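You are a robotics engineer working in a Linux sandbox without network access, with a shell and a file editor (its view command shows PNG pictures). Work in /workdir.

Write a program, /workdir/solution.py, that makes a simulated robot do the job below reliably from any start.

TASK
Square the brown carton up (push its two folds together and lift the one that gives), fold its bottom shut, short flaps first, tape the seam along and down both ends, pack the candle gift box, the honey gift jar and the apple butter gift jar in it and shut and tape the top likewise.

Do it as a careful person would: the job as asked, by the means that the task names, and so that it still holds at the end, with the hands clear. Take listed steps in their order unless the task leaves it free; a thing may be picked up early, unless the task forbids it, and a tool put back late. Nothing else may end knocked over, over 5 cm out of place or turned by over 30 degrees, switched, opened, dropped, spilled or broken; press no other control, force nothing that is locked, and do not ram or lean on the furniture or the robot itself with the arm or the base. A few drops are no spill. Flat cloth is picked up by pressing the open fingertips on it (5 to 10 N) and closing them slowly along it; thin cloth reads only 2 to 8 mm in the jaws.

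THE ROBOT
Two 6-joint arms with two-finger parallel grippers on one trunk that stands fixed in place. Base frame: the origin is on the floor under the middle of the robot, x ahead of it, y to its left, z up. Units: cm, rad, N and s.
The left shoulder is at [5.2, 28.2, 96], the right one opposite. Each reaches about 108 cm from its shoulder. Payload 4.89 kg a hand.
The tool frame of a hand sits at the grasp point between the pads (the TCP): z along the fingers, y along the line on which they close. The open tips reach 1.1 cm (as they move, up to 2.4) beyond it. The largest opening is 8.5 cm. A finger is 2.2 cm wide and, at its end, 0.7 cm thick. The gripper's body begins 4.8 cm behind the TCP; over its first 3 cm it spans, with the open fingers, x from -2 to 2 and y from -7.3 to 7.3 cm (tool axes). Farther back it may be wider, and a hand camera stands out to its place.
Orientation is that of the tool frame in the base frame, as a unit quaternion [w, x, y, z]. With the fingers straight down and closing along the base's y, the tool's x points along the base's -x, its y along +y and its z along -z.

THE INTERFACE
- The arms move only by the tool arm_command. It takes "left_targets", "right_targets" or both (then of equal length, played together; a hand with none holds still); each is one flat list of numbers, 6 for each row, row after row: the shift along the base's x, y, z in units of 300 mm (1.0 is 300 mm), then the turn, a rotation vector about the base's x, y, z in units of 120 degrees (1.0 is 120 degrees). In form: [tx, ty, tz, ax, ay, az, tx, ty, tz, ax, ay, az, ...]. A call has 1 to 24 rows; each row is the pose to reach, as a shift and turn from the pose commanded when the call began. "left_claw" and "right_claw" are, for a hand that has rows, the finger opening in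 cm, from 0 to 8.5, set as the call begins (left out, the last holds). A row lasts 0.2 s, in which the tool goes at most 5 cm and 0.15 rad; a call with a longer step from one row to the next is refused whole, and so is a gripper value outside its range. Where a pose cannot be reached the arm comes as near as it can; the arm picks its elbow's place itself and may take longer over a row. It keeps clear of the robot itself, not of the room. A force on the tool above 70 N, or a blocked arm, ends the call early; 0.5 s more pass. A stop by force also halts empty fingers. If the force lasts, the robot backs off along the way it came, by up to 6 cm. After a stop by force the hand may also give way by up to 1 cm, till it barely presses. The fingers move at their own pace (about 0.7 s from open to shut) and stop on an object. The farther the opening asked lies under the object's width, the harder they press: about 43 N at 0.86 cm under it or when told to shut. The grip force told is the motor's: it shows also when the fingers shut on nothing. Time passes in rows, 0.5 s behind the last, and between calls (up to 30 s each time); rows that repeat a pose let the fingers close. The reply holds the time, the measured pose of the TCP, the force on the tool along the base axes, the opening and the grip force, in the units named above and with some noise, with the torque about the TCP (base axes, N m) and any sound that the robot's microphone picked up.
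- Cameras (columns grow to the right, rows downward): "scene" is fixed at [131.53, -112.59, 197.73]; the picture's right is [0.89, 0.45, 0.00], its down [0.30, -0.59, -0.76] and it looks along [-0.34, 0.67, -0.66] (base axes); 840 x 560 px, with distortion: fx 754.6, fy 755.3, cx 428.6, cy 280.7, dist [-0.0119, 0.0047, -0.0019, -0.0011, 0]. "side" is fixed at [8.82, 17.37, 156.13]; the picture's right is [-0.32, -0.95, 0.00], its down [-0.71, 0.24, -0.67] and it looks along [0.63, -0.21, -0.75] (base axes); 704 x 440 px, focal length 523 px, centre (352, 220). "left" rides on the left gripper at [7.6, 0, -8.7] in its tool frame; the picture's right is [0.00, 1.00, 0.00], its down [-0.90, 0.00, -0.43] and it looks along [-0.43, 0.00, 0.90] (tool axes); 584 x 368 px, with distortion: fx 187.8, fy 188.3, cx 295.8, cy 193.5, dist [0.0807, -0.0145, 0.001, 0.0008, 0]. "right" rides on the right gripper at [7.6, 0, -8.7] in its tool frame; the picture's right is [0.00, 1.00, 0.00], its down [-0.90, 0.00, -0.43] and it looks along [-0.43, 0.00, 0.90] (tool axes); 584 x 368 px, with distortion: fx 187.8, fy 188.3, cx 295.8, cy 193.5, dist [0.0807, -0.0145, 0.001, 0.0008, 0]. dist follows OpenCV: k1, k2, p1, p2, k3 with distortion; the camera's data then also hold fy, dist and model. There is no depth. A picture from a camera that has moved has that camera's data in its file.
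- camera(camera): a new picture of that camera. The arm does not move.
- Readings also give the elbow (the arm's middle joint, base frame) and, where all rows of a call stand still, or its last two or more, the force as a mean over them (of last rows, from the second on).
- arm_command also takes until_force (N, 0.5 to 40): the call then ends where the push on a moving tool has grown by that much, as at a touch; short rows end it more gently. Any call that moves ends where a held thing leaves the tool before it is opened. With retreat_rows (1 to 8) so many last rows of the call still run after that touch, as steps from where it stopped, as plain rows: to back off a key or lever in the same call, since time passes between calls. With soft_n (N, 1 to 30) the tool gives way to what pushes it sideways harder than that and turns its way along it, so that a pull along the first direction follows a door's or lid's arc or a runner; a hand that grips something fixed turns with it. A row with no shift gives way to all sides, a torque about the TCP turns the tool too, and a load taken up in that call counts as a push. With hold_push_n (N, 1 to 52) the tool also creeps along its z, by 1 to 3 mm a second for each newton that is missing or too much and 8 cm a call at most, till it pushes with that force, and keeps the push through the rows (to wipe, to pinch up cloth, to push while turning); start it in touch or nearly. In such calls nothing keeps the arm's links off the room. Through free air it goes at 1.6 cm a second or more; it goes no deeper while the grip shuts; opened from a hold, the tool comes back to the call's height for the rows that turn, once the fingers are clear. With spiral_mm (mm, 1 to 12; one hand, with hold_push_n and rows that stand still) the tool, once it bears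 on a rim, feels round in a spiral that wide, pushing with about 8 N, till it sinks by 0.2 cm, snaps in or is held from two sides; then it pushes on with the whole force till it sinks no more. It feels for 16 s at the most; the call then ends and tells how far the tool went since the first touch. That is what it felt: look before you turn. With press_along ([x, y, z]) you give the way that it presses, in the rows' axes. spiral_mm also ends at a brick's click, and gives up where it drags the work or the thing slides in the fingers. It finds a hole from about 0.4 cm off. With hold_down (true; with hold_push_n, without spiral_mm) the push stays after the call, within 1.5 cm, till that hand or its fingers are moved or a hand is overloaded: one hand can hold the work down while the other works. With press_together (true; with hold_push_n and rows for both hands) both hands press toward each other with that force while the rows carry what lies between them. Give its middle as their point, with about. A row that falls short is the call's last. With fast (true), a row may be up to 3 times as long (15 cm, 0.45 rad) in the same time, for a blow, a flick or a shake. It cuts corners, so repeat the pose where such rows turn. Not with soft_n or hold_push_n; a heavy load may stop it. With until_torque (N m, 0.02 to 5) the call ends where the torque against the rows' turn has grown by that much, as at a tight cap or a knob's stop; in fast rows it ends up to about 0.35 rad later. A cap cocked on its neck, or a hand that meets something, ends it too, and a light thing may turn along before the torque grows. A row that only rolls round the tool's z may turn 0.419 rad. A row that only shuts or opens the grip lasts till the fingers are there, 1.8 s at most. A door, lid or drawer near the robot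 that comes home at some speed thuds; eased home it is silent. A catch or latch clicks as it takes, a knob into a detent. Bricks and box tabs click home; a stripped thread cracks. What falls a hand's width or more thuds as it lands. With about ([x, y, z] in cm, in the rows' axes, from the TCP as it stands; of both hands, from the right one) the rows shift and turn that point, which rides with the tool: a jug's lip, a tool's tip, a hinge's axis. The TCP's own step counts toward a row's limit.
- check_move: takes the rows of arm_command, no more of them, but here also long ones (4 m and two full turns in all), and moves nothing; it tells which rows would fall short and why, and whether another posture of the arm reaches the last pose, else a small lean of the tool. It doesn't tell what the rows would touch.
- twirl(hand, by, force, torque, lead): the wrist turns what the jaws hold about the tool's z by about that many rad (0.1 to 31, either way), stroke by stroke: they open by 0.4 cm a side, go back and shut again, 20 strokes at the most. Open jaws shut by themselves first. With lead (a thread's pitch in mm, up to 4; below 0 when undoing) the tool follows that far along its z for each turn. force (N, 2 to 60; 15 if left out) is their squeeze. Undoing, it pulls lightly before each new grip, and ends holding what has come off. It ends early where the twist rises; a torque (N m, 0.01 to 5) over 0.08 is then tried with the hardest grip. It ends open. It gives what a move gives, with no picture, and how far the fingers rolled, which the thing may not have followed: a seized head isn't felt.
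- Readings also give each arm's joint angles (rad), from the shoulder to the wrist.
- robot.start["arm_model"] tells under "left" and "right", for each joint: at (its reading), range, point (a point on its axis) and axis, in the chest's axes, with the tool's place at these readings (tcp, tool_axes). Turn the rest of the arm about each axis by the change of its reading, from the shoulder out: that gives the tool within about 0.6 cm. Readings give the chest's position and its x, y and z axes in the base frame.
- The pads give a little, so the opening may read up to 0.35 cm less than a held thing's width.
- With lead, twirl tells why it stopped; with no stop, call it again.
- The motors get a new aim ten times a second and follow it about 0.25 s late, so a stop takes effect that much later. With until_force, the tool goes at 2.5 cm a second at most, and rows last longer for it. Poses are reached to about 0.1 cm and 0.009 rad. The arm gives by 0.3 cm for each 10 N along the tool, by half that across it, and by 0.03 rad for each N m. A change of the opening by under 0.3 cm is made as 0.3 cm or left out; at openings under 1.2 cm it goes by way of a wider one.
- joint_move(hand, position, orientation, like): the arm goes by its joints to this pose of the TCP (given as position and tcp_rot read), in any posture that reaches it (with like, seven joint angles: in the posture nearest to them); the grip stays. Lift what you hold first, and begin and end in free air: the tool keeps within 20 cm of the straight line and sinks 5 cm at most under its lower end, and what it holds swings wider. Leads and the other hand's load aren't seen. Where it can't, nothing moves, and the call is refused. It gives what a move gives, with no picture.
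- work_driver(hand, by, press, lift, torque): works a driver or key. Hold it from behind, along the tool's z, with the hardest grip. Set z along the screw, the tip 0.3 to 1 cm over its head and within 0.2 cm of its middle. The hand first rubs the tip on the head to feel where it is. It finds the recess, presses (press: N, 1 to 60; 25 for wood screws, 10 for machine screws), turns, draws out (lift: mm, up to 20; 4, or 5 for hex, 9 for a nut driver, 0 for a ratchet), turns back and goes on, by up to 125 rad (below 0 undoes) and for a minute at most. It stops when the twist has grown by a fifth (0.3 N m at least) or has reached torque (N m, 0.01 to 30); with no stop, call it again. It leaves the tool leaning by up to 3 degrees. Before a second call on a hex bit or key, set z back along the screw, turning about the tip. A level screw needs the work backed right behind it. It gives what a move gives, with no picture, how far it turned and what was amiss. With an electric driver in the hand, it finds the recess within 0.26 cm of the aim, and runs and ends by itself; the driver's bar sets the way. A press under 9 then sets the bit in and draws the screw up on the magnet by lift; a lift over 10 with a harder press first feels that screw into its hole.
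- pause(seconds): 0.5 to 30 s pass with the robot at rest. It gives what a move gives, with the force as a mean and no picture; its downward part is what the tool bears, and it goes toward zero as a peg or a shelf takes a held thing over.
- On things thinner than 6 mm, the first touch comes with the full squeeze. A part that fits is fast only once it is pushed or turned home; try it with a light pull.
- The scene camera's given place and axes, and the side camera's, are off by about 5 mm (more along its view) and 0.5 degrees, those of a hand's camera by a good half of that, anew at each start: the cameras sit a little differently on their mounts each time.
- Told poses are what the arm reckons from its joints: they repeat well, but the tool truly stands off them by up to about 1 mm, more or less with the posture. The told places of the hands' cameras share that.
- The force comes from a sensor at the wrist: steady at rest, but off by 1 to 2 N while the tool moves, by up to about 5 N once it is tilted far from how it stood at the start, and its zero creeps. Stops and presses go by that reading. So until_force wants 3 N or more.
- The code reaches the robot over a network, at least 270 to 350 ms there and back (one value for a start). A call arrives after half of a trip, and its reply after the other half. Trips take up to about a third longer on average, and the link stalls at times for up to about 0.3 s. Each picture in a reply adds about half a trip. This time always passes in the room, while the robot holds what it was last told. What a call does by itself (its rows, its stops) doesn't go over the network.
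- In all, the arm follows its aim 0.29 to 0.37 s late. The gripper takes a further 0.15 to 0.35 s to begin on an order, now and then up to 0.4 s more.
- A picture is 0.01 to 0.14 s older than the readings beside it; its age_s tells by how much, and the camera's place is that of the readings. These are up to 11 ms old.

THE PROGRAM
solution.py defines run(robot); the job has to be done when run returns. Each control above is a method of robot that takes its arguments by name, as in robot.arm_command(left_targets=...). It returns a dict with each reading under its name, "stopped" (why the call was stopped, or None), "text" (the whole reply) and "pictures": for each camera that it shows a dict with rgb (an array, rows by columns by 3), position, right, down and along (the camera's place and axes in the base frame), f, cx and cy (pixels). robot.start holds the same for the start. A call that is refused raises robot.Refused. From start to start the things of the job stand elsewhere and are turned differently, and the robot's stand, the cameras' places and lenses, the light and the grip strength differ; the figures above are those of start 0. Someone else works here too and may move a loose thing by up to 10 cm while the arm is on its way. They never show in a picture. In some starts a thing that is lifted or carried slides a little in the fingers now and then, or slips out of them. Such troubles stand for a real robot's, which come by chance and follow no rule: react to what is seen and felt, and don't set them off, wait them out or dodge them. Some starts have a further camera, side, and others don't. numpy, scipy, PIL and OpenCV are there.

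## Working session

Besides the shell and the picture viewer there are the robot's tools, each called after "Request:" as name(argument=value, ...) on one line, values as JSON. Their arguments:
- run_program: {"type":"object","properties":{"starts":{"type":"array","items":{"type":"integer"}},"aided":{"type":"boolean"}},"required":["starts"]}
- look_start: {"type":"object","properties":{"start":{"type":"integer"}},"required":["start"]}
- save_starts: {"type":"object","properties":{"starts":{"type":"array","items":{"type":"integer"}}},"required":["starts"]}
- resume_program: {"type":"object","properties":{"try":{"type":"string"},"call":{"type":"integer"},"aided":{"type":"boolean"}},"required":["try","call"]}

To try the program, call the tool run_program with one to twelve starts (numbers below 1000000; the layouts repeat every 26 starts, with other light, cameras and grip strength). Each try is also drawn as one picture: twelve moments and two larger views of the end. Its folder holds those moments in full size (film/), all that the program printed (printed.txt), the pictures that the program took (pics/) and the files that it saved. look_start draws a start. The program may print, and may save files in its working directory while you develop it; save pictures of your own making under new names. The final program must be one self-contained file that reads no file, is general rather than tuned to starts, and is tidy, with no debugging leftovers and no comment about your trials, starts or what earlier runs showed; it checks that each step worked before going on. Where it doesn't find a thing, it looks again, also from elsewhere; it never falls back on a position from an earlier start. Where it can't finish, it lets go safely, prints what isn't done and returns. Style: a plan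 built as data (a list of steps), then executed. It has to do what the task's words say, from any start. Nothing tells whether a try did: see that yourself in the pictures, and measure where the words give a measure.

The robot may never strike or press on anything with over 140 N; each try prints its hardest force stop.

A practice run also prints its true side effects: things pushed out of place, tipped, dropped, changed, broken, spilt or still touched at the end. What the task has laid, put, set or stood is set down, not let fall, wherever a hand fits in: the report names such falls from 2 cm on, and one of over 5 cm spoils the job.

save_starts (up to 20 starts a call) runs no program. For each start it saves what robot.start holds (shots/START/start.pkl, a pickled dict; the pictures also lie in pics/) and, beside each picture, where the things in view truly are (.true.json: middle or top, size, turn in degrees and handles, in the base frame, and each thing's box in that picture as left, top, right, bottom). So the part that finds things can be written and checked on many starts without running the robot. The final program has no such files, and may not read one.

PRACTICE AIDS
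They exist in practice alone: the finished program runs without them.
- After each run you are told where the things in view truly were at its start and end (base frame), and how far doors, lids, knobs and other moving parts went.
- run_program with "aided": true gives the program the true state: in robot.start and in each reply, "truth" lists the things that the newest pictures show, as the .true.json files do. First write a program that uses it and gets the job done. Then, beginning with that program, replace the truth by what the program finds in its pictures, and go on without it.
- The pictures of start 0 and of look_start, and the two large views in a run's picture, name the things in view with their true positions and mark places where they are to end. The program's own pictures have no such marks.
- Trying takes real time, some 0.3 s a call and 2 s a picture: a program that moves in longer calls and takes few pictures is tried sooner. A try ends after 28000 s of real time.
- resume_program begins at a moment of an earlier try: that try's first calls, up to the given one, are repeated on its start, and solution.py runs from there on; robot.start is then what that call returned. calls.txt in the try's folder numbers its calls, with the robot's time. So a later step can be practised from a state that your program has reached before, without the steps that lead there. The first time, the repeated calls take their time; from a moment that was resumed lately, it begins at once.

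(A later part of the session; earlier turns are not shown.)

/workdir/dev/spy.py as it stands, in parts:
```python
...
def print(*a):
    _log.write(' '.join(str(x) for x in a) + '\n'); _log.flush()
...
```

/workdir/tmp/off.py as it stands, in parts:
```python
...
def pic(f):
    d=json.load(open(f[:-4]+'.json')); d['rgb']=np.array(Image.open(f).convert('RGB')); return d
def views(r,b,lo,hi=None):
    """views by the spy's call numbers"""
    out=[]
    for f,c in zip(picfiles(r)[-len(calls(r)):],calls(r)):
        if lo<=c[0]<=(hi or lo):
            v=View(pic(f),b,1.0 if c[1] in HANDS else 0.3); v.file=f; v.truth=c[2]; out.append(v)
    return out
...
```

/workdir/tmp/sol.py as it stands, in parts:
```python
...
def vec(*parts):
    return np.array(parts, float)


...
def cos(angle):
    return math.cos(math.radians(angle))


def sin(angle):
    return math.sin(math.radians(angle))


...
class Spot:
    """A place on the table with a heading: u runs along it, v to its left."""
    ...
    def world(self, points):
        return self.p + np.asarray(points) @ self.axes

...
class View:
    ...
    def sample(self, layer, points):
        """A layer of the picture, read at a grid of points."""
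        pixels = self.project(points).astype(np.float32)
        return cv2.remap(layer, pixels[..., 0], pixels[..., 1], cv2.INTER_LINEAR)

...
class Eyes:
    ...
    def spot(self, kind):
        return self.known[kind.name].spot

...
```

```bash
cd /workdir; cat src/7_carton*; cat tmp/off.py tmp/t34.py dev/x3.py dev/b.sh
```

```text
# ---------------------------------------------------------------- working on the carton

def both(opening):
    return dict.fromkeys(HANDS, opening)


class Carton:
    """Slides, squares, turns and folds the carton."""

    def __init__(self, arms, eyes, planner):
        self.arms, self.eyes, self.planner = arms, eyes, planner

    def look(self, *kinds):
        return self.eyes.inspect(lambda match: self.eyes.look_from(watch_poses(match)), *kinds)

    def come_down(self, poses, claws, height=7.0):
        self.arms.travel(lifted(poses, height), claws)
        self.arms.approach(poses)

    def rise(self, height):
        self.arms.move(lifted(self.arms.aim, height), step=2.0)

    def slide_once(self, route):
        """Takes the flat carton along a route under two fingertips, set as far apart as the arms allow."""
        def worth(choice):
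            stations = [slide_poses(spot, *choice) for spot in (route[0], route[len(route) // 2], route[-1])]
            on_table = min(self.planner.bench.read(self.planner.bench.inset, pose.p) for poses in stations for pose in poses.values())
            return 3 * min(3.0, on_table, self.planner.margins(map(Station, stations)).min()) + choice[1]

        choice = max(((way, reach) for way in range(0, 360, 15) for reach in (7, 9, 11, 13, 15, 17)
                      if reach * abs(cos(way)) <= HALF_FLAT - 2.5 and reach * abs(sin(way)) <= HALF_TUBE - 2.5), key=worth)
        start = slide_poses(route[0], *choice)
        self.arms.travel(lifted(start, 2.5), both(0))
        heights = {hand: self.arms.feel(hand, -UP * 4.5)[2] - start[hand].p[2] - 0.3 for hand in HANDS}
        self.arms.move(*({hand: moved(pose, UP * heights[hand]) for hand, pose in slide_poses(spot, *choice).items()}
                         for spot in route), step=1.0, turn=0.06)
        self.rise(6)
        self.eyes.expect(FLAT, route[-1])

    def slide(self):
        """Brings the flat carton to where it can be squared."""
        goal = self.planner.square
        enough = min(1.5, self.planner.squaring_margins(goal).min() - 0.8)
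        for _ in range(7):
            spot = self.look(FLAT).spot
            if spot.near(goal, 3, 8) and self.planner.squaring_margins(spot).min() >= enough:
                return
            route = self.planner.slide_route(spot, goal)[0]
            self.slide_once([stop for stop in route if abs(wrap(stop.yaw - spot.yaw)) <= 45])
        raise Trouble('the carton does not slide to its place')

    def open_up(self, spot):
        """Pushes the two folds together and lifts the one that gives. Tells the spot as the fingers felt it."""
        arms = self.arms
        arms.travel(lifted({'left': heel_pose(spot, 0, 1.5), 'right': fold_pose(spot, 0, -1.7, 0.3)}, 3), both(5))
        for hand in HANDS:
            arms.feel(hand, -UP * 4)
            if arms.aim[hand].p[2] > TABLE + tip_reach(5) + 0.5:
                raise Trouble(f'the {hand} hand came down on the carton')
            arms.shift(hand, UP * 0.05)
        arms.feel('right', -spot.u * 5, force=8)
        heel, fold = arms.aim['left'], arms.aim['right']
        if abs((fold.p - heel.p) @ spot.u - 2 * HALF_FLAT - 2.0) > 1.0:
            raise Trouble('the folds are not between the hands')
        spot = spot.step(spot.local(heel.p)[0] + HALF_LENGTH + 1.1)
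        arms.move({'left': moved(heel, spot.u * 1.4), 'right': moved(fold, -spot.u * 1.65)}, step=0.2)
        arms.move(*({'left': moved(heel, spot.u * push), 'right': fold_pose(spot, angle, press, depth)}
                    for angle, push, press, depth in ((5, 1.4, 1.65, 1.0), (10, 1.4, 1.6, 1.0), (20, 0.8, 1.0, 1.0),
                                                      (30, 0.4, 0.5, 1.3), (45, 0.2, 0.3, 1.6), (60, 0.0, 0.1, 1.6))), step=0.6)
        return spot

    def square(self):
        """Opens the carton into a tube and bends it past square, since its creases spring back."""
        arms, match = self.arms, self.look(self.eyes.known['carton'].kind)
        if match.kind is FLAT:
            self.slide()
            spot, angle = self.open_up(self.eyes.spot(FLAT).step(-HALF_WIDTH)), 60
        else:
            spot, angle = match.spot, match.extras[0]
            self.come_down({'left': heel_pose(spot, 0, 1.0), 'right': fold_pose(spot, angle, -1.5)}, both(5), 15)
        self.eyes.expect(TUBE, spot, (angle,))
        arms.move({'left': heel_pose(spot, 0, 0.5)}, {'left': heel_pose(spot, 38, 1.0)}, {'left': heel_pose(spot, 38, 0.5)},
                  step=1.0, turn=0.08)
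        arms.move(*({'right': fold_pose(spot, a, 0.1)} for a in np.arange(angle + 5, 108, 5)), step=1.3)
        arms.move(*({'left': moved(heel_pose(spot, 38, gap), UP * height), 'right': fold_pose(spot, a, 0.2)}
                    for gap, height, a in ((6.5, 3, 108), (14.5, 12, 112))), step=2.0)
        arms.move(*({'right': fold_pose(spot, a, 0.2)} for a in range(115, 136, 5)), step=1.0)
        arms.wait(15)
        arms.move(*({'right': fold_pose(spot, a, 0.2 if a > 100 else -0.2)} for a in range(130, 59, -5)), step=1.3)
        arms.shift('right', UP * 8)
        self.eyes.expect(TUBE, spot)
        self.check_square()

    def check_square(self):
        match = self.look(TUBE)
        if match.extras[0] < 12:
            self.eyes.expect(FLAT, match.spot.step(HALF_WIDTH))
        if match.extras[0] < 68:
            raise Trouble(f'the walls stand at only {match.extras[0]:.0f} degrees')

    def carry(self, start, goal, heights, turning, lift=1.5):
        """Squeezes the carton between the hands and sets it on another spot, with or without a quarter turn there."""
        def poses(spot, share, gap, raised=0.0):
            angle = 90 * share * turning
            return clamp_poses(spot, heights[0] * cos(angle) + heights[1] * sin(angle) + raised, share, gap)

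        def ease(share):
            return self.planner.margins([Station(poses(spot, share, 3)) for spot in route]).min()

        arms, route = self.arms, [start.toward(goal, share) for share in np.linspace(0, 1, 6)]
        first = 0 if turning else max((0.5, 0.25, 0.75, 0, 1), key=lambda share: min(ease(share), 3))
        if ease(first) < -1.5:
            raise Trouble('the arms cannot get round the carton')
        arms.travel(lifted(poses(start, first, 5.5), 8), CLAMP_CLAWS)
        arms.approach(poses(start, first, 3.0))
        rest = {hand: arms.force(hand) for hand in HANDS}
        arms.move(poses(start, first, -0.35), step=0.4)
        raised = 0.0
        try:
            if min((arms.force(hand) - rest[hand]) @ out for hand, out in at_ends(start)) < 3:
                raise Trouble('the carton is not between the hands')
            raised = lift
            arms.move(*(poses(spot, first, -0.35, lift) for spot in route),
                      *(poses(goal, share, -0.35, lift) for share in np.linspace(0, 1, 13) if turning), step=1.5)
        finally:
            held = lifted(arms.aim, -raised)
            apart = unit((held['right'].p - held['left'].p) * vec(1, 1, 0))
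            opened = [{'left': moved(held['left'], -apart * gap), 'right': moved(held['right'], apart * gap)} for gap in (0.85, 3.4, 5.9)]
            arms.move(held, opened[0], step=0.4)
            arms.move(opened[1], lifted(opened[2], 10), step=1.5)

    def turn(self, before, after, heights):
        """Turns the carton by a quarter, away from the robot, onto the work spot."""
        match = self.look(before, after) if self.eyes.known['carton'].kind is after else self.look(before)
        if match.kind is before:
            middle = match.spot.step(HALF_WIDTH * cos(match.extras[0])) if before is TUBE else match.spot
            self.carry(middle, self.planner.work, heights, True)
            self.eyes.expect(after, self.planner.work)
            if self.look(after, before).kind is not after:
                raise Trouble('the carton did not turn')

    def settle(self, kind):
        """Finds the standing carton, and takes it back to the work spot if it has come far from there."""
        match = self.look(kind)
        if not match.spot.near(self.planner.work, 3, 8):
            height = HALF_TUBE if kind is BOTTOM_UP else 6.3
            self.carry(match.spot, self.planner.work, (height, height), False, 0.6 if kind is BOTTOM_UP else 0.0)
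            self.eyes.expect(kind, self.planner.work, match.extras)
            match = self.look(kind)
        return match

    def bend(self, poses, angles, seconds, guarded=()):
        """Takes a pair of flaps through angles and holds them at the last. Both hands must feel their flap there."""
        rest = {hand: self.arms.force(hand) for hand in HANDS}
        if guarded and self.arms.move(*map(poses, guarded), step=0.5, until=20):
            self.arms.move(poses(guarded[0]), step=1.0)
            raise Jammed('the flaps catch on something')
        self.arms.move(*map(poses, angles), step=0.7)
        self.arms.wait(seconds)
        if min(norm(self.arms.force(hand) - rest[hand]) for hand in HANDS) < 1.3:
            raise Trouble('a hand has missed its flap')

    def fold_short_flaps(self, kind, hinge):
        """Bends both short flaps far past level and holds them there, so that they stay down."""
        match = self.settle(kind)
        poses = partial(short_flap_poses, match.spot, hinge)
        self.come_down(poses(0, 3), both(3))
        self.bend(poses, range(151, 158, 3), 15, guarded=range(0, 150, 5))
        self.arms.move(*map(poses, range(150, 59, -10)), lifted(poses(60), 10), step=1.2)
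        self.eyes.expect(kind, match.spot, (90, 90, *match.extras[2:]))

    def fold_long_flaps(self, kind, hinge, start):
        """Folds both long flaps down from an angle and holds them, so that one hand can shut them later."""
        spot = self.settle(kind).spot
        poses = partial(long_flap_poses, spot, hinge)
        self.come_down(poses(start, 2.0), both(6), 5)
        try:
            self.bend(poses, range(65, 101, 5), 20, guarded=range(start, 61, 5))
        except Jammed:
            self.rise(10)
            self.fold_short_flaps(kind, hinge)
            raise
        self.arms.move(*map(poses, range(95, 19, -5)), lifted(poses(20, 3), 6), step=1.0)
        self.eyes.expect(kind, spot, (90, 90, 52, 52))

    def spread_flaps(self):
        """Bends the long top flaps outward, to make room for a hand."""
        spot = self.settle(UPRIGHT).spot
        poses = partial(spread_poses, spot)
        self.come_down(poses(0, 1.5), both(3))
        self.bend(poses, range(0, 81, 5), 2)
        self.arms.move(*map(poses, range(75, 19, -5)), lifted(poses(20), 8), step=1.5)
        self.eyes.expect(UPRIGHT, spot, (0, 0, -44, -44))


from sol import *
import pickle,json,glob,os,sys,time
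from PIL import Image
import sol
KS=[k for k in vars(sol).values() if isinstance(k,Kind)]
def rundir(r): return sorted(glob.glob('/workdir/runs/%s*'%r))[-1]
def state(r,c=None):
    fs=sorted(glob.glob(rundir(r)+'/state_*.pkl'),key=lambda f:int(f.split('_')[-1][:-4]))
    f=fs[-1] if c is None else next(f for f in fs if int(f.split('_')[-1][:-4])>=c)
    d=pickle.load(open(f,'rb')); b=Bench(); b.__dict__.update(d['bench'])
    e=Eyes.__new__(Eyes); e.bench=b; e.known={n:Match(KS[k],Spot(*s),x,0,False) for n,(k,s,x) in d['known'].items()}
    p=Planner(e,b)
    if d['plan'][0]: p.square,p.work,p.busy=Spot(*d['plan'][0]),Spot(*d['plan'][1]),d['plan'][2]
    return b,e,p
def picfiles(r):
    return sorted((f for f in glob.glob(rundir(r)+'/pics/*.png') if not os.path.basename(f).startswith('000')),key=lambda f:int(os.path.basename(f).split('_')[0]))
def calls(r): return [json.loads(l) for l in open(rundir(r)+'/truth.jsonl')]
def pic(f):
    d=json.load(open(f[:-4]+'.json')); d['rgb']=np.array(Image.open(f).convert('RGB')); return d
def views(r,b,lo,hi=None):
    """views by the spy's call numbers"""
    out=[]
    for f,c in zip(picfiles(r)[-len(calls(r)):],calls(r)):
        if lo<=c[0]<=(hi or lo):
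            v=View(pic(f),b,1.0 if c[1] in HANDS else 0.3); v.file=f; v.truth=c[2]; out.append(v)
    return out
def sh(m): return '%s %.1f %.1f %.0f %s s%.2f%s'%(m.kind.name[:6],*m.spot.p[:2],wrap(m.spot.yaw),[round(x) for x in m.extras],m.score,'' if m.sound else '!')
from off import *
b,e,p=state('063_start46',248)
C=[('069',(273,277),HONEY,(47.2,14.1,150)),('069',(319,323),HONEY,(50.7,10.5,-117)),('069',(380,384),APPLE_BUTTER,(47,14.4,92)),('069',(426,430),APPLE_BUTTER,(80.6,6.9,-40)),('067',(270,274),HONEY,(72.9,16.8,9))]
if __name__=='__main__':
  rows=[]
  for r,(lo,hi),k,s in C:
    row=[]
    for v in views(r,b,lo,hi):
        d=pic(v.file); lens=np.array([[v.focal[0],0,v.centre[0]],[0,v.focal[1],v.centre[1]],[0,0,1]])
        im=cv2.undistort(d['rgb'],lens,vec(*d['dist']))[...,::-1]
        c=v.project(Spot(*s).at(z=2.65)).astype(int); c=np.clip(c,50,[530,318])
        crop=cv2.resize(im[c[1]-50:c[1]+50,c[0]-50:c[0]+50],(200,200),interpolation=cv2.INTER_CUBIC)
        ev=v.evidence(k.shape()[0].look)[c[1]-50:c[1]+50,c[0]-50:c[0]+50]
        ev=cv2.cvtColor(cv2.resize(np.clip(ev*127+128,0,255).astype(np.uint8),(200,200)),8)
        for part in placed(landings(k)[1].shape,Spot(*s)):
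            h=cv2.convexHull(((v.project(part.points)-c+50)*2).astype(np.int32)); cv2.polylines(ev,[h],True,(0,0,255))
        row+=[crop,ev]
    rows.append(np.hstack(row))
  cv2.imwrite('a.png',np.vstack(rows))

def drop_in(job, hand, action, share):
    arms, mv = job.arms, Arms.move
    def move(s, *st, **k):
        if s.held[hand] and hand in st[0]:
            Arms.move = mv
            last = s.aim[hand]; rows = []
            for q in st:
                rows += between(last, q[hand], rows_needed(last, q[hand], 1.5, 0.06)); last = q[hand]
            n = max(1, int(len(rows) * share))
            s.play({hand: rows[:n]})
            kind = s.held[hand]; s.held[hand] = None
            s.play({hand: (rows[n:] + [rows[-1]] * 4)[:4]}, {hand: 6})
            print('   DROP', CLOCK[1], job.planner.work.local(s.aim[hand].p).round(0))
            s.lose(hand, kind)
            raise Slipped('dropped')
        return mv(s, *st, **k)
    Arms.move = move
    action()

def lay_over(job, hand, kind, x, y, yaw):
    arms = job.arms
    pose = Pose(vec(x, y, TABLE + 5.8), camera_over(leaning(heading(yaw), 52)))
    arms.travel({hand: moved(pose, UP * 3)}); arms.move({hand: pose})
    arms.release(hand, 8.5); arms.lose(hand, kind)
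    print('   LAID', CLOCK[1])
    raise Slipped('dropped')

def experiment(job):
    arms, gifts = job.arms, job.gifts
    for k, share in OPT['drops']:
        kind = GOODS[k]
        for tries in range(3):
            try:
                spot = job.eyes.spot(UPRIGHT)
                gifts.recover(kind)
                hand = gifts.hands_for(kind)[0]
                gifts.pick(hand, kind)
                print('-- taken', CLOCK[1], 't %.0f' % CLOCK[0], 'next', k, share)
                if share is None: gifts.put_down_held(); break
                if isinstance(share, tuple): lay_over(job, hand, kind, *share)
                drop_in(job, hand, lambda: gifts.set_down(hand, kind, packed_pose(spot, kind.name), OVER_FLAPS), share)
            except Trouble as t:
                print('trouble:', t); job.let_go()
                if str(t) == 'dropped': break
        else:
            return
#!/bin/bash
# b.sh ['{opt}' [experiment file]] -> solution.py with spy (dev); b.sh final -> plain
cd /workdir; cat src/[0-9]*.py > tmp/sol.py; cat tmp/sol.py > solution.py
if [ "$1" != final ]; then echo "OPT = ${1:-{\}}" >> solution.py; cat dev/spy.py >> solution.py; fi
if [ -n "$2" ]; then cat dev/$2 >> solution.py; fi
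python3 -c "import ast;ast.parse(open('/workdir/solution.py').read())"
```

```bash
cd /workdir; cat src/8b_gun*; cat dev/spy.py; ls runs | tail -40
```

```text
# ---------------------------------------------------------------- handling the tape gun

def over_grip(grip, distance=9.0):
    """The pose from which the fingers come over the handle."""
    return moved(grip, grip.R @ (GUN_GRIP.R[2] * distance - (0, 0, 3)))


def tipping_poses(spot):
    """Shut fingertips coming down beside the hub of a gun on edge, then pushing it on and upward, as it tilts."""
    points = [spot.at(ROLL[0], beside, height) for beside, height in ((8, 19), (8, 8.3), (4, 8.3), (0, 10.4), (-5, 10.4))]
    for tilt in range(0, 51, 5):
        R = leaning(outward('right', points[1]), tilt)
        poses = [Pose(point - R[:, 2] * tip_reach(0), R) for point in points]
        if room('right', *poses) > 2.5:
            break
    return poses


def flipping_poses(spot):
    """The hand on the end of the handle: raising it until the gun hangs, and, rolled over, laying it down again."""
    up = [Pose(spot.at(u, 0, z), camera_over(leaning(spot.u, tilt))) for u, z, tilt in ((-3, 3.3, 45), (-1, 14, 45), (9, 31, 50))]
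    down = [Pose(spot.at(u, 0, z), leaning(spot.u, tilt))
            for u, z, tilt in ((9, 31, 50), (11, 29.5, 62), (3, 20, 50), (-1.5, 12, 40), (-3, 3.6, 30))]
    return up, down


def gun_stations(kind, spot):
    """What the right hand has to reach in order to take the gun, or to right it, where it lies."""
    if kind in (GUN, GUN_ON_NOSE):
        grip = gun_grip_pose(kind, spot)
        return [Station({'right': pose}) for pose in (grip, over_grip(grip))]
    if kind is GUN_PLATE_UP:
        up, down = flipping_poses(spot)
        swung = [(0, beside, 18, 6.0) for beside in (-14, 14)]
        return [Station({'right': pose}) for pose in (up[0], up[-1], down[1], down[-1])] + [Station({'right': down[0]}, swung)]
    return [Station({'right': pose}) for pose in tipping_poses(spot)[1::3]]


def drag_points(kind, spot):
    """Points on top of the gun by which it can be dragged: the end of the handle, the roll, its near rim, the roller."""
    if kind in (GUN_ON_EDGE, GUN_ON_NOSE):
        return [vec(-4, 0, 3.2) if kind is GUN_ON_EDGE else vec(ROLL[0] + 1, 0, 11.3)]
    mirror = vec(1, 1 if kind is GUN else -1, 1)
    roll = ROLL * mirror + UP * 5.3
    return [vec(-5, 0, 4.6), roll, roll - 4.5 * spot.axes @ outward('right', spot.world(roll)), ROLLER * mirror + UP * 5.8]


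def dragged(spot, point, way, length):
    """Where the gun comes to lie when a point of it is drawn along a heading."""
    lever, yaw = 0.8 * (point[:2] - (11, 0)), spot.yaw
    for _ in range(length):
        yaw += math.degrees((lever[0] * sin(way - yaw) - lever[1] * cos(way - yaw)) / (25 + lever @ lever))
    return Spot(*(spot.world(point) + heading(way) * length)[:2], yaw).step(*-point[:2])


def slid_grip(slide):
    """The hand in the gun's frame after the roll has shifted by slide[:3] and the gun has pitched about it."""
    R = spin(vec(0, 1, 0), 5 * slide[3])
    return Pose(ROLL + R @ (GUN_GRIP.p - ROLL) - slide[:3], R @ GUN_GRIP.R)


class TapeGun:
    """Fetches the tape gun with the right hand however it lies, follows it in the fingers, and puts it back."""
    AROUND = ('table', GUN.name)

    def __init__(self, arms, eyes, planner):
        self.arms, self.eyes, self.planner, self.bench = arms, eyes, planner, planner.bench
        self.home, self.grip, self.first_sight, self.slide = None, GUN_GRIP, np.zeros(4), np.zeros(4)

    def look(self):
        return self.eyes.inspect(lambda match: self.eyes.look_over('right', match.spot.at(9), 33), *GUNS)

    def clearance(self, spot):
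        """The room that a gun lying at this spot has to the table's edge and to other things."""
        return min(self.planner.support(spot.step(8), 12, 3), self.bench.headroom(carpet(spot.step(9), 16, 6), self.AROUND))

    def ease(self, kind, spot):
        """The room that there is to take or right the gun at a spot."""
        ease = self.planner.margins(gun_stations(kind, spot), self.AROUND).min()
        if kind is GUN_ON_EDGE:
            landing = spot.step(0, -9)
            return min(ease, self.clearance(landing) + 3, FINGER_REACH - norm((landing.world(ROLL) - SHOULDER)[:2]))
        return ease

    def finger_on(self, point):
        """Shut fingertips on a point, as upright and as far beyond it as they can reach, with the room that they have."""
        choices = []
        for beyond, tilt, turn in itertools.product((0.5, 0.1, -0.3), range(20, 71, 3), (-9, 9, -14, 14)):
            way = spin(UP, turn) @ outward('right', point)
            pose = touching(point + way * (1.1 * cos(tilt) + beyond), UP, camera_over(leaning(way, tilt)), 0)
            choices.append((min(room('right', pose), 1.2) + 0.5 * beyond, pose))
        return max(choices, key=lambda choice: choice[0])[1]

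    def best_drag(self, kind, spot):
        """The fingers' pose, the shift and the spot after it, for the drag that leaves the gun easiest to handle."""
        def finger_room(pose):
            return self.planner.margins([Station({'right': pose})], self.AROUND)[0]

        choices = []
        for rank, point in enumerate(drag_points(kind, spot)):
            finger = self.finger_on(spot.world(point))
            for way, length in itertools.product(range(0, 360, 15), (4, 8, 13, 19)) if finger_room(finger) > 0.1 else ():
                after, shift = dragged(spot, point, way, length), heading(way) * length
                lack = (min(self.clearance(after) - 3, 0) + min(finger_room(moved(finger, shift)) - 0.5, 0)
                        + min(self.clearance(dragged(spot, point, way, length // 2)) - min(self.clearance(spot), 0), 0))
                choices.append((min(self.ease(kind, after), 4) + 3 * lack - 0.05 * length - 0.3 * rank, finger, shift, after))
        if not choices:
            raise Trouble('the tape gun is out of reach')
        return max(choices, key=lambda choice: choice[0])[1:]

    def drag(self, kind, spot):
        finger, shift, after = self.best_drag(kind, spot)
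        self.arms.travel({'right': moved(finger, UP * 4 - finger.R[:, 2] * 4)}, {'right': 0})
        self.arms.move({'right': moved(finger, UP * 2)}, step=1.5)
        if self.arms.feel('right', -UP * 4, force=6)[2] > finger.p[2] - 1.5:
            self.arms.shift('right', -UP * 0.4)
            self.arms.shift('right', shift, step=0.6)
            self.eyes.expect(kind, after)
        self.arms.shift('right', UP * 6 - finger.R[:, 2] * 2, step=1.5)

    def tip(self, spot):
        """Pushes a gun that stands on edge over onto its side plate."""
        above, beside, *through = tipping_poses(spot)
        self.arms.travel({'right': above}, {'right': 0})
        self.arms.approach({'right': beside})
        self.arms.move(*({'right': pose} for pose in through), step=0.5, until=12)
        self.arms.shift('right', UP * 8)
        self.eyes.expect(GUN, spot.step(0, -9))

    def look_closely(self, kind):
        def look(match):
            return self.eyes.look_from({'right': over_grip(gun_grip_pose(kind, match.spot))})

        return self.eyes.inspect(look, kind, tolerance=2.0).spot

    def close_on(self, kind, grip, opening, load):
        self.arms.travel({'right': over_grip(grip)}, {'right': 6})
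        self.arms.move({'right': over_grip(grip, 4)})
        self.arms.approach({'right': grip})
        self.arms.grip('right', kind, opening, 2.2, load)

    def flip(self):
        """Turns over a gun that lies plate up. Held lightly by the end of its handle, it pivots in the fingers."""
        spot = self.look_closely(GUN_PLATE_UP)
        up, down = flipping_poses(spot)
        self.close_on(GUN_PLATE_UP, up[0], 1.7, ())
        try:
            self.arms.move(*({'right': pose} for pose in up[1:]), step=1.0, turn=0.05)
            self.arms.swing('right', down[0], 1.7, turn=0.08)
            self.arms.move(*({'right': pose} for pose in down[1:]), step=0.7, turn=0.05)
        finally:
            self.arms.release('right', 6)
        self.arms.shift('right', UP * 8 - spot.u * 4)
        self.eyes.expect(GUN, spot)

    def make_ready(self, needed=1.0):
        """Rights the gun and drags it until the hand has the needed room at its handle. Tells how it lies then."""
        for _ in range(12):
            kind, spot = self.look()[:2]
            ease = self.ease(kind, spot)
            if kind in (GUN, GUN_ON_NOSE) and ease > needed:
                return kind
            self.arms.travel({'left': aside('left')})
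            if kind is GUN_PLATE_UP and ease > 1.0:
                self.flip()
            elif kind in (GUN_ON_EDGE, GUN_ON_NOSE) and self.ease(GUN_ON_EDGE, spot) > 1.0:
                self.tip(spot)
            else:
                self.drag(kind, spot)
        raise Trouble('the tape gun does not come to lie where it can be taken')

    def sight(self):
        """How the gun sits in the fingers by the hand's camera, in the terms of slid_grip."""
        hand, view = self.arms.pose('right'), self.eyes.take('right')[0]
        parts = (HUB, TAPE._replace(look='held tape'), HANDLE._replace(points=np.maximum(HANDLE.points, (2, -9, -9))))

        def misfit(slide):
            grip = slid_grip(slide)
            shape = [Part(part.look, hand.p + (part.points - grip.p) @ grip.R @ hand.R.T) for part in parts]
            return -sum(float((mask * votes).sum()) for mask, votes in view.outline(shape))

        slide = np.zeros(4)
        for size in (1.0, 0.3):
            options = {'initial_simplex': slide + size * np.eye(5, 4, -1), 'xatol': 0.01, 'fatol': 1.0}
            slide = minimize(misfit, slide, method='Nelder-Mead', options=options).x
        return slide

    def follow(self):
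        """Takes note if the gun has slid in the fingers. Tells whether they still hold it well enough for work."""
        slide = self.sight() - self.first_sight
        if np.abs(slide - self.slide).max() > 0.4:
            before, after = slid_grip(self.slide), slid_grip(slide)
            self.slide, self.grip = slide, Pose(self.grip.p + after.p - before.p, after.R)
            self.arms.load['right'] = gun_load(self.grip)
        along, beside, high = self.grip.p - GUN_GRIP.p
        return -4.5 < along < 2 and abs(beside) < 0.8 and abs(high) < 1.0 and abs(5 * slide[3]) < 12

    def take(self):
        kind = self.make_ready()
        spot = self.look_closely(kind) if kind is GUN else self.eyes.spot(kind)
        self.close_on(GUN, gun_grip_pose(kind, spot), 0, gun_load(GUN_GRIP))
        self.grip, self.first_sight, self.slide = GUN_GRIP, self.sight(), np.zeros(4)
        if not self.home or kind is GUN and not self.in_the_way():
            self.home = spot
        self.arms.shift('right', UP * 4, step=1.5)

    def put_back(self):
        arms = self.arms
        if arms.held['right'] is GUN:
            arms.travel({'right': moved(gun_grip_pose(GUN, self.home, self.grip), UP * 5)})
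            self.follow()
            grip = gun_grip_pose(GUN, self.home, self.grip)
            arms.move({'right': moved(grip, UP * 2.5)}, step=1.0)
            arms.feel('right', -UP * 4.5, force=3.5)
            arms.release('right', 6)
            arms.shift('right', UP * 6 - grip.R[:, 2] * 4)
            self.eyes.expect(GUN, self.home)

    def in_the_way(self):
        return np.linalg.norm((extent(self.eyes.known[GUN.name]) - self.planner.work.p)[:, :2], axis=1).min() < 27

    def clear_away(self):
        """Finds the gun if it has slipped from the hand, and takes it away if it lies near the carton."""
        if self.eyes.astray(GUN):
            self.eyes.hunt(*GUNS)
        if self.home and self.in_the_way():
            self.take()
            self.put_back()

    def tidy(self):
        self.clear_away()
        if self.make_ready(-math.inf) is not GUN:
            self.take()
            self.put_back()


# ---------------------------------------------------------------- taping

class Taper:
    """Lays a strip of tape over the carton's seam."""
    PRESS, TAB, WAITING = 6.5, 5.4, END + 13

    def __init__(self, arms, eyes, carton, gun):
        self.arms, self.eyes, self.carton, self.gun = arms, eyes, carton, gun

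    def at(self, spot, *place):
        return {'right': roller_pose(spot, *place, self.gun.grip)}

    def check_hold(self):
        if not self.gun.follow():
            raise Slipped('the tape gun has slid too far in the fingers')

    def gauge(self, spot):
        """Touches the table with the roller, to learn how far it stands from the hand."""
        self.arms.travel(self.at(spot, self.WAITING, 5, 90, 0, 0))
        self.check_hold()
        self.arms.move(self.at(spot, self.WAITING, 2, 90, 0, 0), step=1.5)
        early = self.arms.feel('right', -UP * 4, force=3.5)[2] - self.at(spot, self.WAITING, 0, 90, 0, 0)['right'].p[2]
        self.gun.grip = moved(self.gun.grip, vec(-early, 0, 0))
        self.arms.shift('right', UP * 3)

    def shut_flaps(self, spot, hinge):
        self.arms.travel({'left': moved(straddle(spot, hinge, 30)[0], UP * 5)}, {'left': 8.5})
        for angle in (30, 40, 47, 55, 65, 80, 90):
            pose, opening = straddle(spot, hinge, angle)
            self.arms.move({'left': pose}, step=0.4, claws={'left': opening})

    def roll(self, spot, track, facing, rest, press):
        """Rolls along a face through (u, z, lean), adjusting the press to the force felt. Tells the last press."""
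        normal = spot.u * cos(facing) + UP * sin(facing)
        for u, z, lean in track:
            self.arms.move(self.at(spot, u, z, facing, press, lean), step=0.6, turn=0.08)
            press = float(np.clip(press + 0.5 * (self.PRESS - (self.arms.force('right') - rest) @ normal), -10, 30))
        return press

    def up_far_end(self, spot, top):
        """Sets the tape on the far end and rolls it up onto the top. Tells the force of the hanging gun."""
        arms, at, low = self.arms, partial(self.at, spot), top - self.TAB
        arms.move(at(END + 2.5, low, 0, 0, 0), step=2.0)
        self.check_hold()
        arms.move(at(END + 2.5, low, 0, 0, 0))
        rest = arms.force('right')
        far = END + (arms.feel('right', -spot.u * 4.5, force=3) - at(END, low, 0, 0, 0)['right'].p) @ spot.u
        self.check_hold()
        arms.shift('left', -UP * 0.6, step=0.3)
        self.roll(spot, [(far, z, 0) for z in (low, low, top - 4.3, top - 2.5, top - 1)], 0, rest, self.PRESS)
        arms.move(*(at(far - 0.45 + 0.45 * cos(facing), top - 0.45 + 0.45 * sin(facing), facing, self.PRESS, 0)
                    for facing in range(15, 91, 15)), step=0.25)
        return rest

    def along_seam(self, spot, top, rest):
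        """Rolls along the top. Half way, once the tape holds the flaps, the left hand makes room and pins the carton."""
        arms, pin = self.arms, pin_pose(spot, top)
        press = self.roll(spot, [(u, top, 0) for u in (10, 8.5, 6, 3)], 90, rest, self.PRESS + 3)
        arms.shift('left', UP * 3, step=0.5)
        arms.shift('left', spot.v * 10 - spot.u * 8 + UP * 3)
        arms.swing('left', moved(pin, spot.v * 6 - spot.u * 5 + UP * 4), 0)
        arms.move({'left': moved(pin, UP * 1.5)})
        arms.move({'left': moved(pin, -UP * 0.9)}, step=0.3)
        self.roll(spot, [(u, top, lean) for u, lean in ((0, 8), (-3, 17), (-6, 25), (-8.5, 31), (-10.6, 35))], 90, rest, press)

    def down_near_end(self, spot, top, rest):
        """Takes the roller round the near edge without a load, rolls down, and tilts the gun until its blade cuts."""
        arms, at, near = self.arms, partial(self.at, spot), -END - 0.25
        arms.move(*(at(near + 0.2 + 0.2 * cos(facing), top - 0.1 + 0.2 * sin(facing), facing, 0, lean)
                    for facing, lean in ((90, 38), (120, 44), (150, 50), (180, 56))), step=0.4)
        for _ in range(5):
            arms.move(at(near, top - 1.1, 180, 0, 56), step=0.4)
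            if (arms.force('right') - rest)[2] < 8:
                break
            near -= 0.35
            arms.move(at(near + 0.35, top, 180, 0, 56), at(near, top, 180, 0, 56), step=0.4)
        track = [(near + 0.45, top - down, 56) for down in (1.4, 1.4, 2.4, 3.5, 4.6, self.TAB)]
        press = self.roll(spot, track, 180, arms.force('right'), self.PRESS)
        arms.heard = ''
        for lean in (52, 48, 46, *range(44, 37, -1)):
            arms.move(at(*track[-1][:2], 180, press - 3, lean), step=0.4)
            if 'snap' in arms.heard:
                break
        arms.shift('right', -spot.u * (4 if 'snap' in arms.heard else 14), step=1.0)

    def lay_strip(self, kind, spot, hinge):
        arms, at, top = self.arms, partial(self.at, spot), hinge + 0.4
        self.gauge(spot)
        self.shut_flaps(spot, hinge)
        rest = self.up_far_end(spot, top)
        self.along_seam(spot, top, rest)
        self.down_near_end(spot, top, rest)
        self.eyes.expect(kind, spot, (90, 90, 90, 90))
        arms.shift('left', UP * 4, step=1.0)
        arms.shift('left', spot.v * 12 + UP * 6)
        arms.move(at(-END - 4, top + 5, 180, 0, 42), at(END + 4, top + 5, 90, 0, 0), at(self.WAITING, top - 2, 90, 0, 0),
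                  at(self.WAITING, 5, 90, 0, 0), step=2.0)

    def look_by_left(self, kind):
        return self.eyes.inspect(lambda match: self.eyes.look_from({'left': watch_poses(match)['left']}), kind).spot

    def tape(self, kind, hinge):
        if self.eyes.astray(GUN):
            self.look_by_left(kind)
        self.gun.clear_away()
        spot = self.carton.settle(kind).spot
        if self.eyes.sees_tape(spot, hinge + 0.4):
            return
        self.gun.take()
        if not self.look_by_left(kind).near(spot, 1.5, 3):
            raise Trouble('the carton has moved')
        self.lay_strip(kind, spot, hinge)
        self.gun.put_back()
        if not self.eyes.sees_tape(self.carton.look(kind).spot, hinge + 0.4):
            raise Trouble('the tape does not run along the seam and down both ends')




# ======== development only
import json, traceback, time as _time, builtins
_log = open('log.txt', 'w')
def print(*a):
    _log.write(' '.join(str(x) for x in a) + '\n'); _log.flush()
TRUTH = {}; NOW = set(); CLOCK = [0, 0]
OPT = globals().get('OPT', {})
class Spy:
    def __init__(s, robot):
        s.r = robot; s.Refused = robot.Refused; s.start = dict(robot.start); s.note(robot.start)
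        if OPT.get('noside', False): s.start['pictures'] = {k: v for k, v in s.start['pictures'].items() if k != 'side'}
        s.tl = open('truth.jsonl', 'w'); s.fl = open('forces.txt', 'w')
    def note(s, r):
        t = r.get('truth')
        if t:
            NOW.clear()
            for k in (t['things'] if isinstance(t, dict) else t): TRUTH[k['name']] = k; NOW.add(k['name'])
        CLOCK[0] = r.get('t', CLOCK[0])
    def __getattr__(s, name):
        def call(**kw):
            CLOCK[1] += 1
            r = getattr(s.r, name)(**kw); s.note(r)
            if name == 'camera':
                s.tl.write(json.dumps([CLOCK[1], kw['camera'], r.get('truth')]) + '\n'); s.tl.flush()
            else:
                who = [f.name for f in traceback.extract_stack() if f.name not in ('call', 'play', 'move', 'run', 'attempt', '<module>', 'wrapped', 'shift')][-2:]
                s.fl.write('%d %.0f %s ' % (CLOCK[1], r['t'], '.'.join(who)) + ' '.join('%s %s F%s w%.1f g%.0f' % (h[0], np.round(JOB.planner.work.local(vec(*r[h + '_position'])) if JOB.planner.work else r[h + '_position'], 1), np.round((JOB.planner.work.axes if JOB.planner.work else np.eye(3)) @ r[h + '_contact_force']).astype(int), r[h + '_grip_width'], r[h + '_grip_force']) for h in HANDS) + ' ' + str(r['stopped'] or '')[:60] + ' '.join(re.findall(r'heard:.*', r['text'])) + '\n'); s.fl.flush()
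                extra = [l for l in r['text'].split('\n') if 'out of reach' in l or 'thud' in l or 'snap' in l]
                if r['stopped'] and 'changed' not in r['stopped']: extra.append(r['stopped'])
                if r['stopped'] and 'left the tool' in r['stopped']: extra = ['SLIP z %.0f %.0f' % (r['left_position'][2] - 74, r['right_position'][2] - 74)] + extra[:-1]
                if extra and extra != ['heard: snap']: print('   !!', CLOCK[1], '.'.join(who), [e[:110] for e in extra])
                big = max(norm(r[h + '_contact_force']) for h in HANDS)
                if big > 30 and 'open_up' not in who: print('   force', CLOCK[1], '.'.join(who), round(big))
            return r
        return call
def tflaps(side):
    return [round(TRUTH.get('brown carton %s %s flap' % (s, side), {}).get('now', -999)) for s in ('left', 'right', 'front', 'back')]
def carton_truth(kind):
    c = TRUTH.get('brown carton')
    if not c: return None
    sp = Spot(*c['centre'][:2], c['yaw'])
    if kind is FLAT: return sp.step(7.5)
    if kind is TUBE: return sp
    b = TRUTH.get('brown carton back wall'); l = TRUTH.get('brown carton left wall'); r = TRUTH.get('brown carton right wall')
    for a, bb, along in ((l, r, 0), (c, b, 90)):
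        if a and bb and a['name'] in NOW and bb['name'] in NOW and not (along and kind is LYING):
            d = vec(*bb['centre']) - a['centre']
            return Spot(*((vec(*bb['centre']) + a['centre']) / 2)[:2], bearing(d) + along)
def err(m):
    t = None
    if m.kind.name == 'carton': t = carton_truth(m.kind)
    elif m.kind.name == GUN.name and 'red tape gun' in NOW:
        g = TRUTH['red tape gun']; t = Spot(*g['handles'][0][:2], g['yaw'])
    elif m.kind.name in TRUTH: t = Spot(*TRUTH[m.kind.name]['centre'][:2], TRUTH[m.kind.name]['yaw'])
    e = '' if t is None else 'err %.1f %.1f %.0f' % (*m.spot.local(t.p)[:2], wrap(t.yaw - m.spot.yaw, 180) if m.kind.period else 0)
    if m.kind.name == GUN.name and t: e += ' tilt %s' % g.get('tilt')
    if 'gift' in m.kind.name and t: e += ' tilt %s' % TRUTH[m.kind.name].get('tilt')
    if m.kind is TUBE: e += ' wall %s' % TRUTH.get('brown carton right wall', {}).get('now')
    if m.kind is BOTTOM_UP or m.kind is UPRIGHT: e += ' %s' % tflaps('bottom' if m.kind is BOTTOM_UP else 'top')
    return e
KN = {id(FLAT): 'flat', id(TUBE): 'tube', id(LYING): 'lying', id(BOTTOM_UP): 'botup', id(UPRIGHT): 'upright', id(GUN): 'gun', id(GUN_PLATE_UP): 'gun-plate', id(GUN_ON_EDGE): 'gun-edge', id(GUN_ON_NOSE): 'gun-nose'}
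def show(m): return '%s %.1f %.1f %.0f %s s%.2f%s %s' % (KN.get(id(m.kind), m.kind.name[:6] + ('-lying' if m.kind.period == 360 else '')), *m.spot.p[:2], wrap(m.spot.yaw), [round(x) for x in m.extras] or '', m.score, '' if m.sound else '!', err(m))
_keep = Eyes.keep
def keep(s, m):
    if m.sound: print('   see', CLOCK[1], show(m))
    _keep(s, m)
Eyes.keep = keep
_seek = Eyes.seek
def seek(s, views, *kinds):
    ok = _seek(s, views, *kinds)
    if not ok or len(s.known) == 5: print('   seek', CLOCK[1], kinds[0].name, ok)
    return ok
Eyes.seek = seek
_follow = TapeGun.follow
def follow(s):
    ok = _follow(s)
    if s.slide.any() or not ok: print('   hold', CLOCK[1], (s.grip.p - GUN_GRIP.p).round(1), 'pitch %.1f' % (5 * s.slide[3]), ok)
    return ok
TapeGun.follow = follow
for _n in ('drag', 'tip', 'flip'):
    def _w(name, f):
        def wrapped(s, *a):
            print('   do', CLOCK[1], name); return f(s, *a)
        setattr(TapeGun, name, wrapped)
    _w(_n, getattr(TapeGun, _n))
_choose = Planner.choose
def choose(s):
    try: _choose(s)
    finally: print('   square %.0f %.0f %.0f m%.1f work %.0f %.0f %.0f m%.1f' % (*s.square.p[:2], s.square.yaw, s.squaring_margins(s.square).min(), *s.work.p[:2], s.work.yaw, s.making_margins(s.work).min()))
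Planner.choose = choose
_attempt = Job.attempt
def attempt(s, step):
    print('==', step.what, 'call', CLOCK[1], 't %.0f' % CLOCK[0])
    if OPT.get('until') == step.what: return False
    return _attempt(s, step)
Job.attempt = attempt
_init = Job.__init__
def init(s, robot):
    global JOB
    JOB = s; _init(s, robot)
Job.__init__ = init
_run = run
def run(robot):
    try: _run(Spy(robot))
    except Exception: print(traceback.format_exc()[-700:])
import pickle, glob
def _kinds(): return [k for k in globals().values() if isinstance(k, Kind)]
def _sp(s): return s and (s.p[0], s.p[1], s.yaw)
def _ps(t): return t and Spot(*t)
def dump(j, what):
    ks = _kinds(); p = j.planner
    pickle.dump(dict(what=what, bench={k: v for k, v in j.bench.__dict__.items() if k != 'roofs'}, known={n: (([k is m.kind for k in ks] + [k.name == n for k in ks]).index(True) % len(ks), _sp(m.spot), m.extras) for n, m in j.eyes.known.items()},
                     plan=(_sp(p.square), _sp(p.work), p.busy), home=_sp(j.gun.home), origin=_sp(getattr(j.gun, 'origin', None))), open('state_%d.pkl' % CLOCK[1], 'wb'))
def restore(j):
    t, c = OPT['resume']; ks = _kinds()
    c0, f = max((n, f) for f in glob.glob('/workdir/runs/%s*/state_*.pkl' % t) for n in [int(f.split('_')[-1][:-4])] if n <= OPT.get('state', c))
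    d = pickle.load(open(f, 'rb'))
    j.bench.__dict__.update(d['bench']); CLOCK[1] = c
    for n, (k, s, e) in d['known'].items(): j.eyes.known[n] = Match(ks[k], _ps(s), e, 0, False)
    j.planner.square, j.planner.work, j.planner.busy = _ps(d['plan'][0]), _ps(d['plan'][1]), d['plan'][2]
    j.gun.home = _ps(d['home'])
    if OPT.get('dropped'): j.gun.home = j.gun.home or j.eyes.spot(GUN); j.bench.note(GUN.name, None); j.arms.lost[GUN.name] = 'right', Spot(*j.arms.aim['right'].p[:2]).p
    return d['what']
_attempt2 = Job.attempt
def attempt2(s, step):
    if OPT.get('resume'):
        if 'what' not in OPT: OPT['what'] = restore(s)
        if step.what != OPT['what']: return True
        del OPT['resume']
        if 'experiment' in globals(): experiment(s); return False
    dump(s, step.what)
    return _attempt2(s, step)
Job.attempt = attempt2
_inside = Gifts.look_inside
def inside(s, *a):
    off = _inside(s, *a); print('   in carton', CLOCK[1], off if off is None else (s.planner.work.axes @ off).round(1)); return off
Gifts.look_inside = inside
058_start20
059_start16
060_start16
061_start10
061_start11
061_start20
061_start21
061_start24
061_start7
061_start8
062_start26
062_start27
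062_start28
062_start29
062_start30
062_start31
062_start32
062_start33
062_start34
062_start35
062_start36
062_start37
063_start30
063_start36
063_start38
063_start39
063_start40
063_start41
063_start42
063_start43
063_start44
063_start45
063_start46
063_start47
064_start44
065_start44
066_start38
067_start38
068_start46
069_start46
```

```bash
cd /workdir; dev/b.sh; cd tmp; cat > t35.py <<'E'
from t34 import *
np.set_printoptions(linewidth=200,precision=2,suppress=True)
for r,(lo,hi),k,s in C:
    vs=views(r,b,lo,hi); spot=Spot(*s)
    print(r,k.name,s)
    for v in vs:
        d=pic(v.file); lens=np.array([[v.focal[0],0,v.centre[0]],[0,v.focal[1],v.centre[1]],[0,0,1]])
        im=cv2.undistort(d['rgb'],lens,vec(*d['dist'])).astype(np.float32)
        us=np.arange(-2.75,2.8,0.5)
        grid=spot.world([[(u,2.55*sin(a),2.65+2.55*cos(a)) for a in range(-50,51,10)] for u in us])
        px=np.median(v.sample(im,grid),axis=1)+4
        print('  light',px.mean(1).round(0).astype(int),' r',(np.log(px[:,0]/px[:,1])*100).astype(int),' b',(np.log(px[:,2]/px[:,1])*100).astype(int))
E
python3 t35.py
```

```text
069 honey gift jar (47.2, 14.1, 150)
  light [122 143 194 223 181 179 232 198 133 129 102  94]  r [29 42 23  8 10 11  7 19 46 47 47 45]  b [ -25  -69  -21   -8  -11  -10   -9  -23 -129 -136  -82  -70]
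  light [125 144 232 253 222 194 255 242 158 149  96  97]  r [39 48  8  0  8 16  0  4 38 44 31 29]  b [ -40 -140  -13   -7  -17  -12   -4  -10 -110 -108  -74  -66]
  light [139 209 247 214 204 235 223 158 149 101  88 101]  r [50 21  2  6 11  6  7 41 46 50 49 23]  b [-137  -25   -9  -11   -9   -4  -10  -77  -99  -85  -39  -19]
069 honey gift jar (50.7, 10.5, -117)
  light [101 121 127 127 134 135 135 154 144 135  87  87]  r [45 48 52 50 50 48 48 37 38 40 46 31]  b [ -69 -124  -96 -109  -80  -83  -94  -63  -59  -66  -77  -67]
  light [124 131 130 136 138 139 163 171 156 124 101 110]  r [47 51 46 51 50 48 40 36 45 48 42 35]  b [-103 -146 -140 -120 -116 -131  -67  -52  -92 -136  -93  -70]
  light [133 147 152 156 180 213 199 171 151 116 169 155]  r [47 45 46 46 31 11 20 36 43 47 20 19]  b [-129  -95  -86  -81  -46  -22  -31  -62  -99  -97  -74  -35]
069 apple butter gift jar (47, 14.4, 92)
  light [ 91  75  73  73  73  72  68  64  61  68 114 107]  r [34 65 65 63 63 61 65 69 72 88 95 88]  b [ -7 -23 -24 -27 -23 -22 -32 -39 -50 -32 -11  -2]
  light [75 63 59 58 57 56 55 55 57 51 95 93]  r [ 53  72  73  76  86  84  80  77  78  86 124 116]  b [-19 -63 -70 -71 -59 -51 -58 -55 -46 -35 -16 -17]
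  light [ 73  71  68  66  63  62  62  62  61  76 108 104]  r [ 68  69  72  78  83  84  81  78  75 102 117  75]  b [-26 -37 -46 -50 -55 -58 -60 -61 -52 -22 -17   2]
069 apple butter gift jar (80.6, 6.9, -40)
  light [ 77  99 193 207 183 176 191 161  97  86 114 132]  r [52 32 16 13 17 18 16 19 40 70 93 56]  b [-17 -19 -17  -5 -13 -17 -15 -13 -20 -19  -7   3]
  light [ 69  70 169 204 183 220 223 184  81  62 113 119]  r [ 72  75  20  16  17  10   8  14  59 100 115  92]  b [-32 -47 -19 -15 -15 -15 -13 -14 -34 -36 -18  -4]
  light [ 61 130 187 188 153 190 169  90  72  91 104 135]  r [71 26 16 16 19 13 18 42 52 97 96 22]  b [-48 -18 -10  -6 -16 -10 -11 -20 -25 -15 -12   7]
067 honey gift jar (72.9, 16.8, 9)
  light [129 125 185 226 154 169 222 182 118  68  70  85]  r [43 44 13  5 13 10  6 19 42 61 52 33]  b [-147 -137  -14   -6   -9   -7   -7  -29 -113 -126  -78  -16]
  light [121 115 211 214 140 136 215 202 110  96  67  69]  r [43 48  8  4 17 19  4 11 49 51 47 37]  b [-107 -193  -10   -6  -11  -11   -6  -13 -207 -137  -85  -63]
  light [122 118 196 224 142 150 222 209 115  89  73  71]  r [43 48 11  3 20 14  5 14 48 48 50 47]  b [-135 -198  -11   -5  -13  -10   -5  -13 -139 -118  -80  -52]
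```

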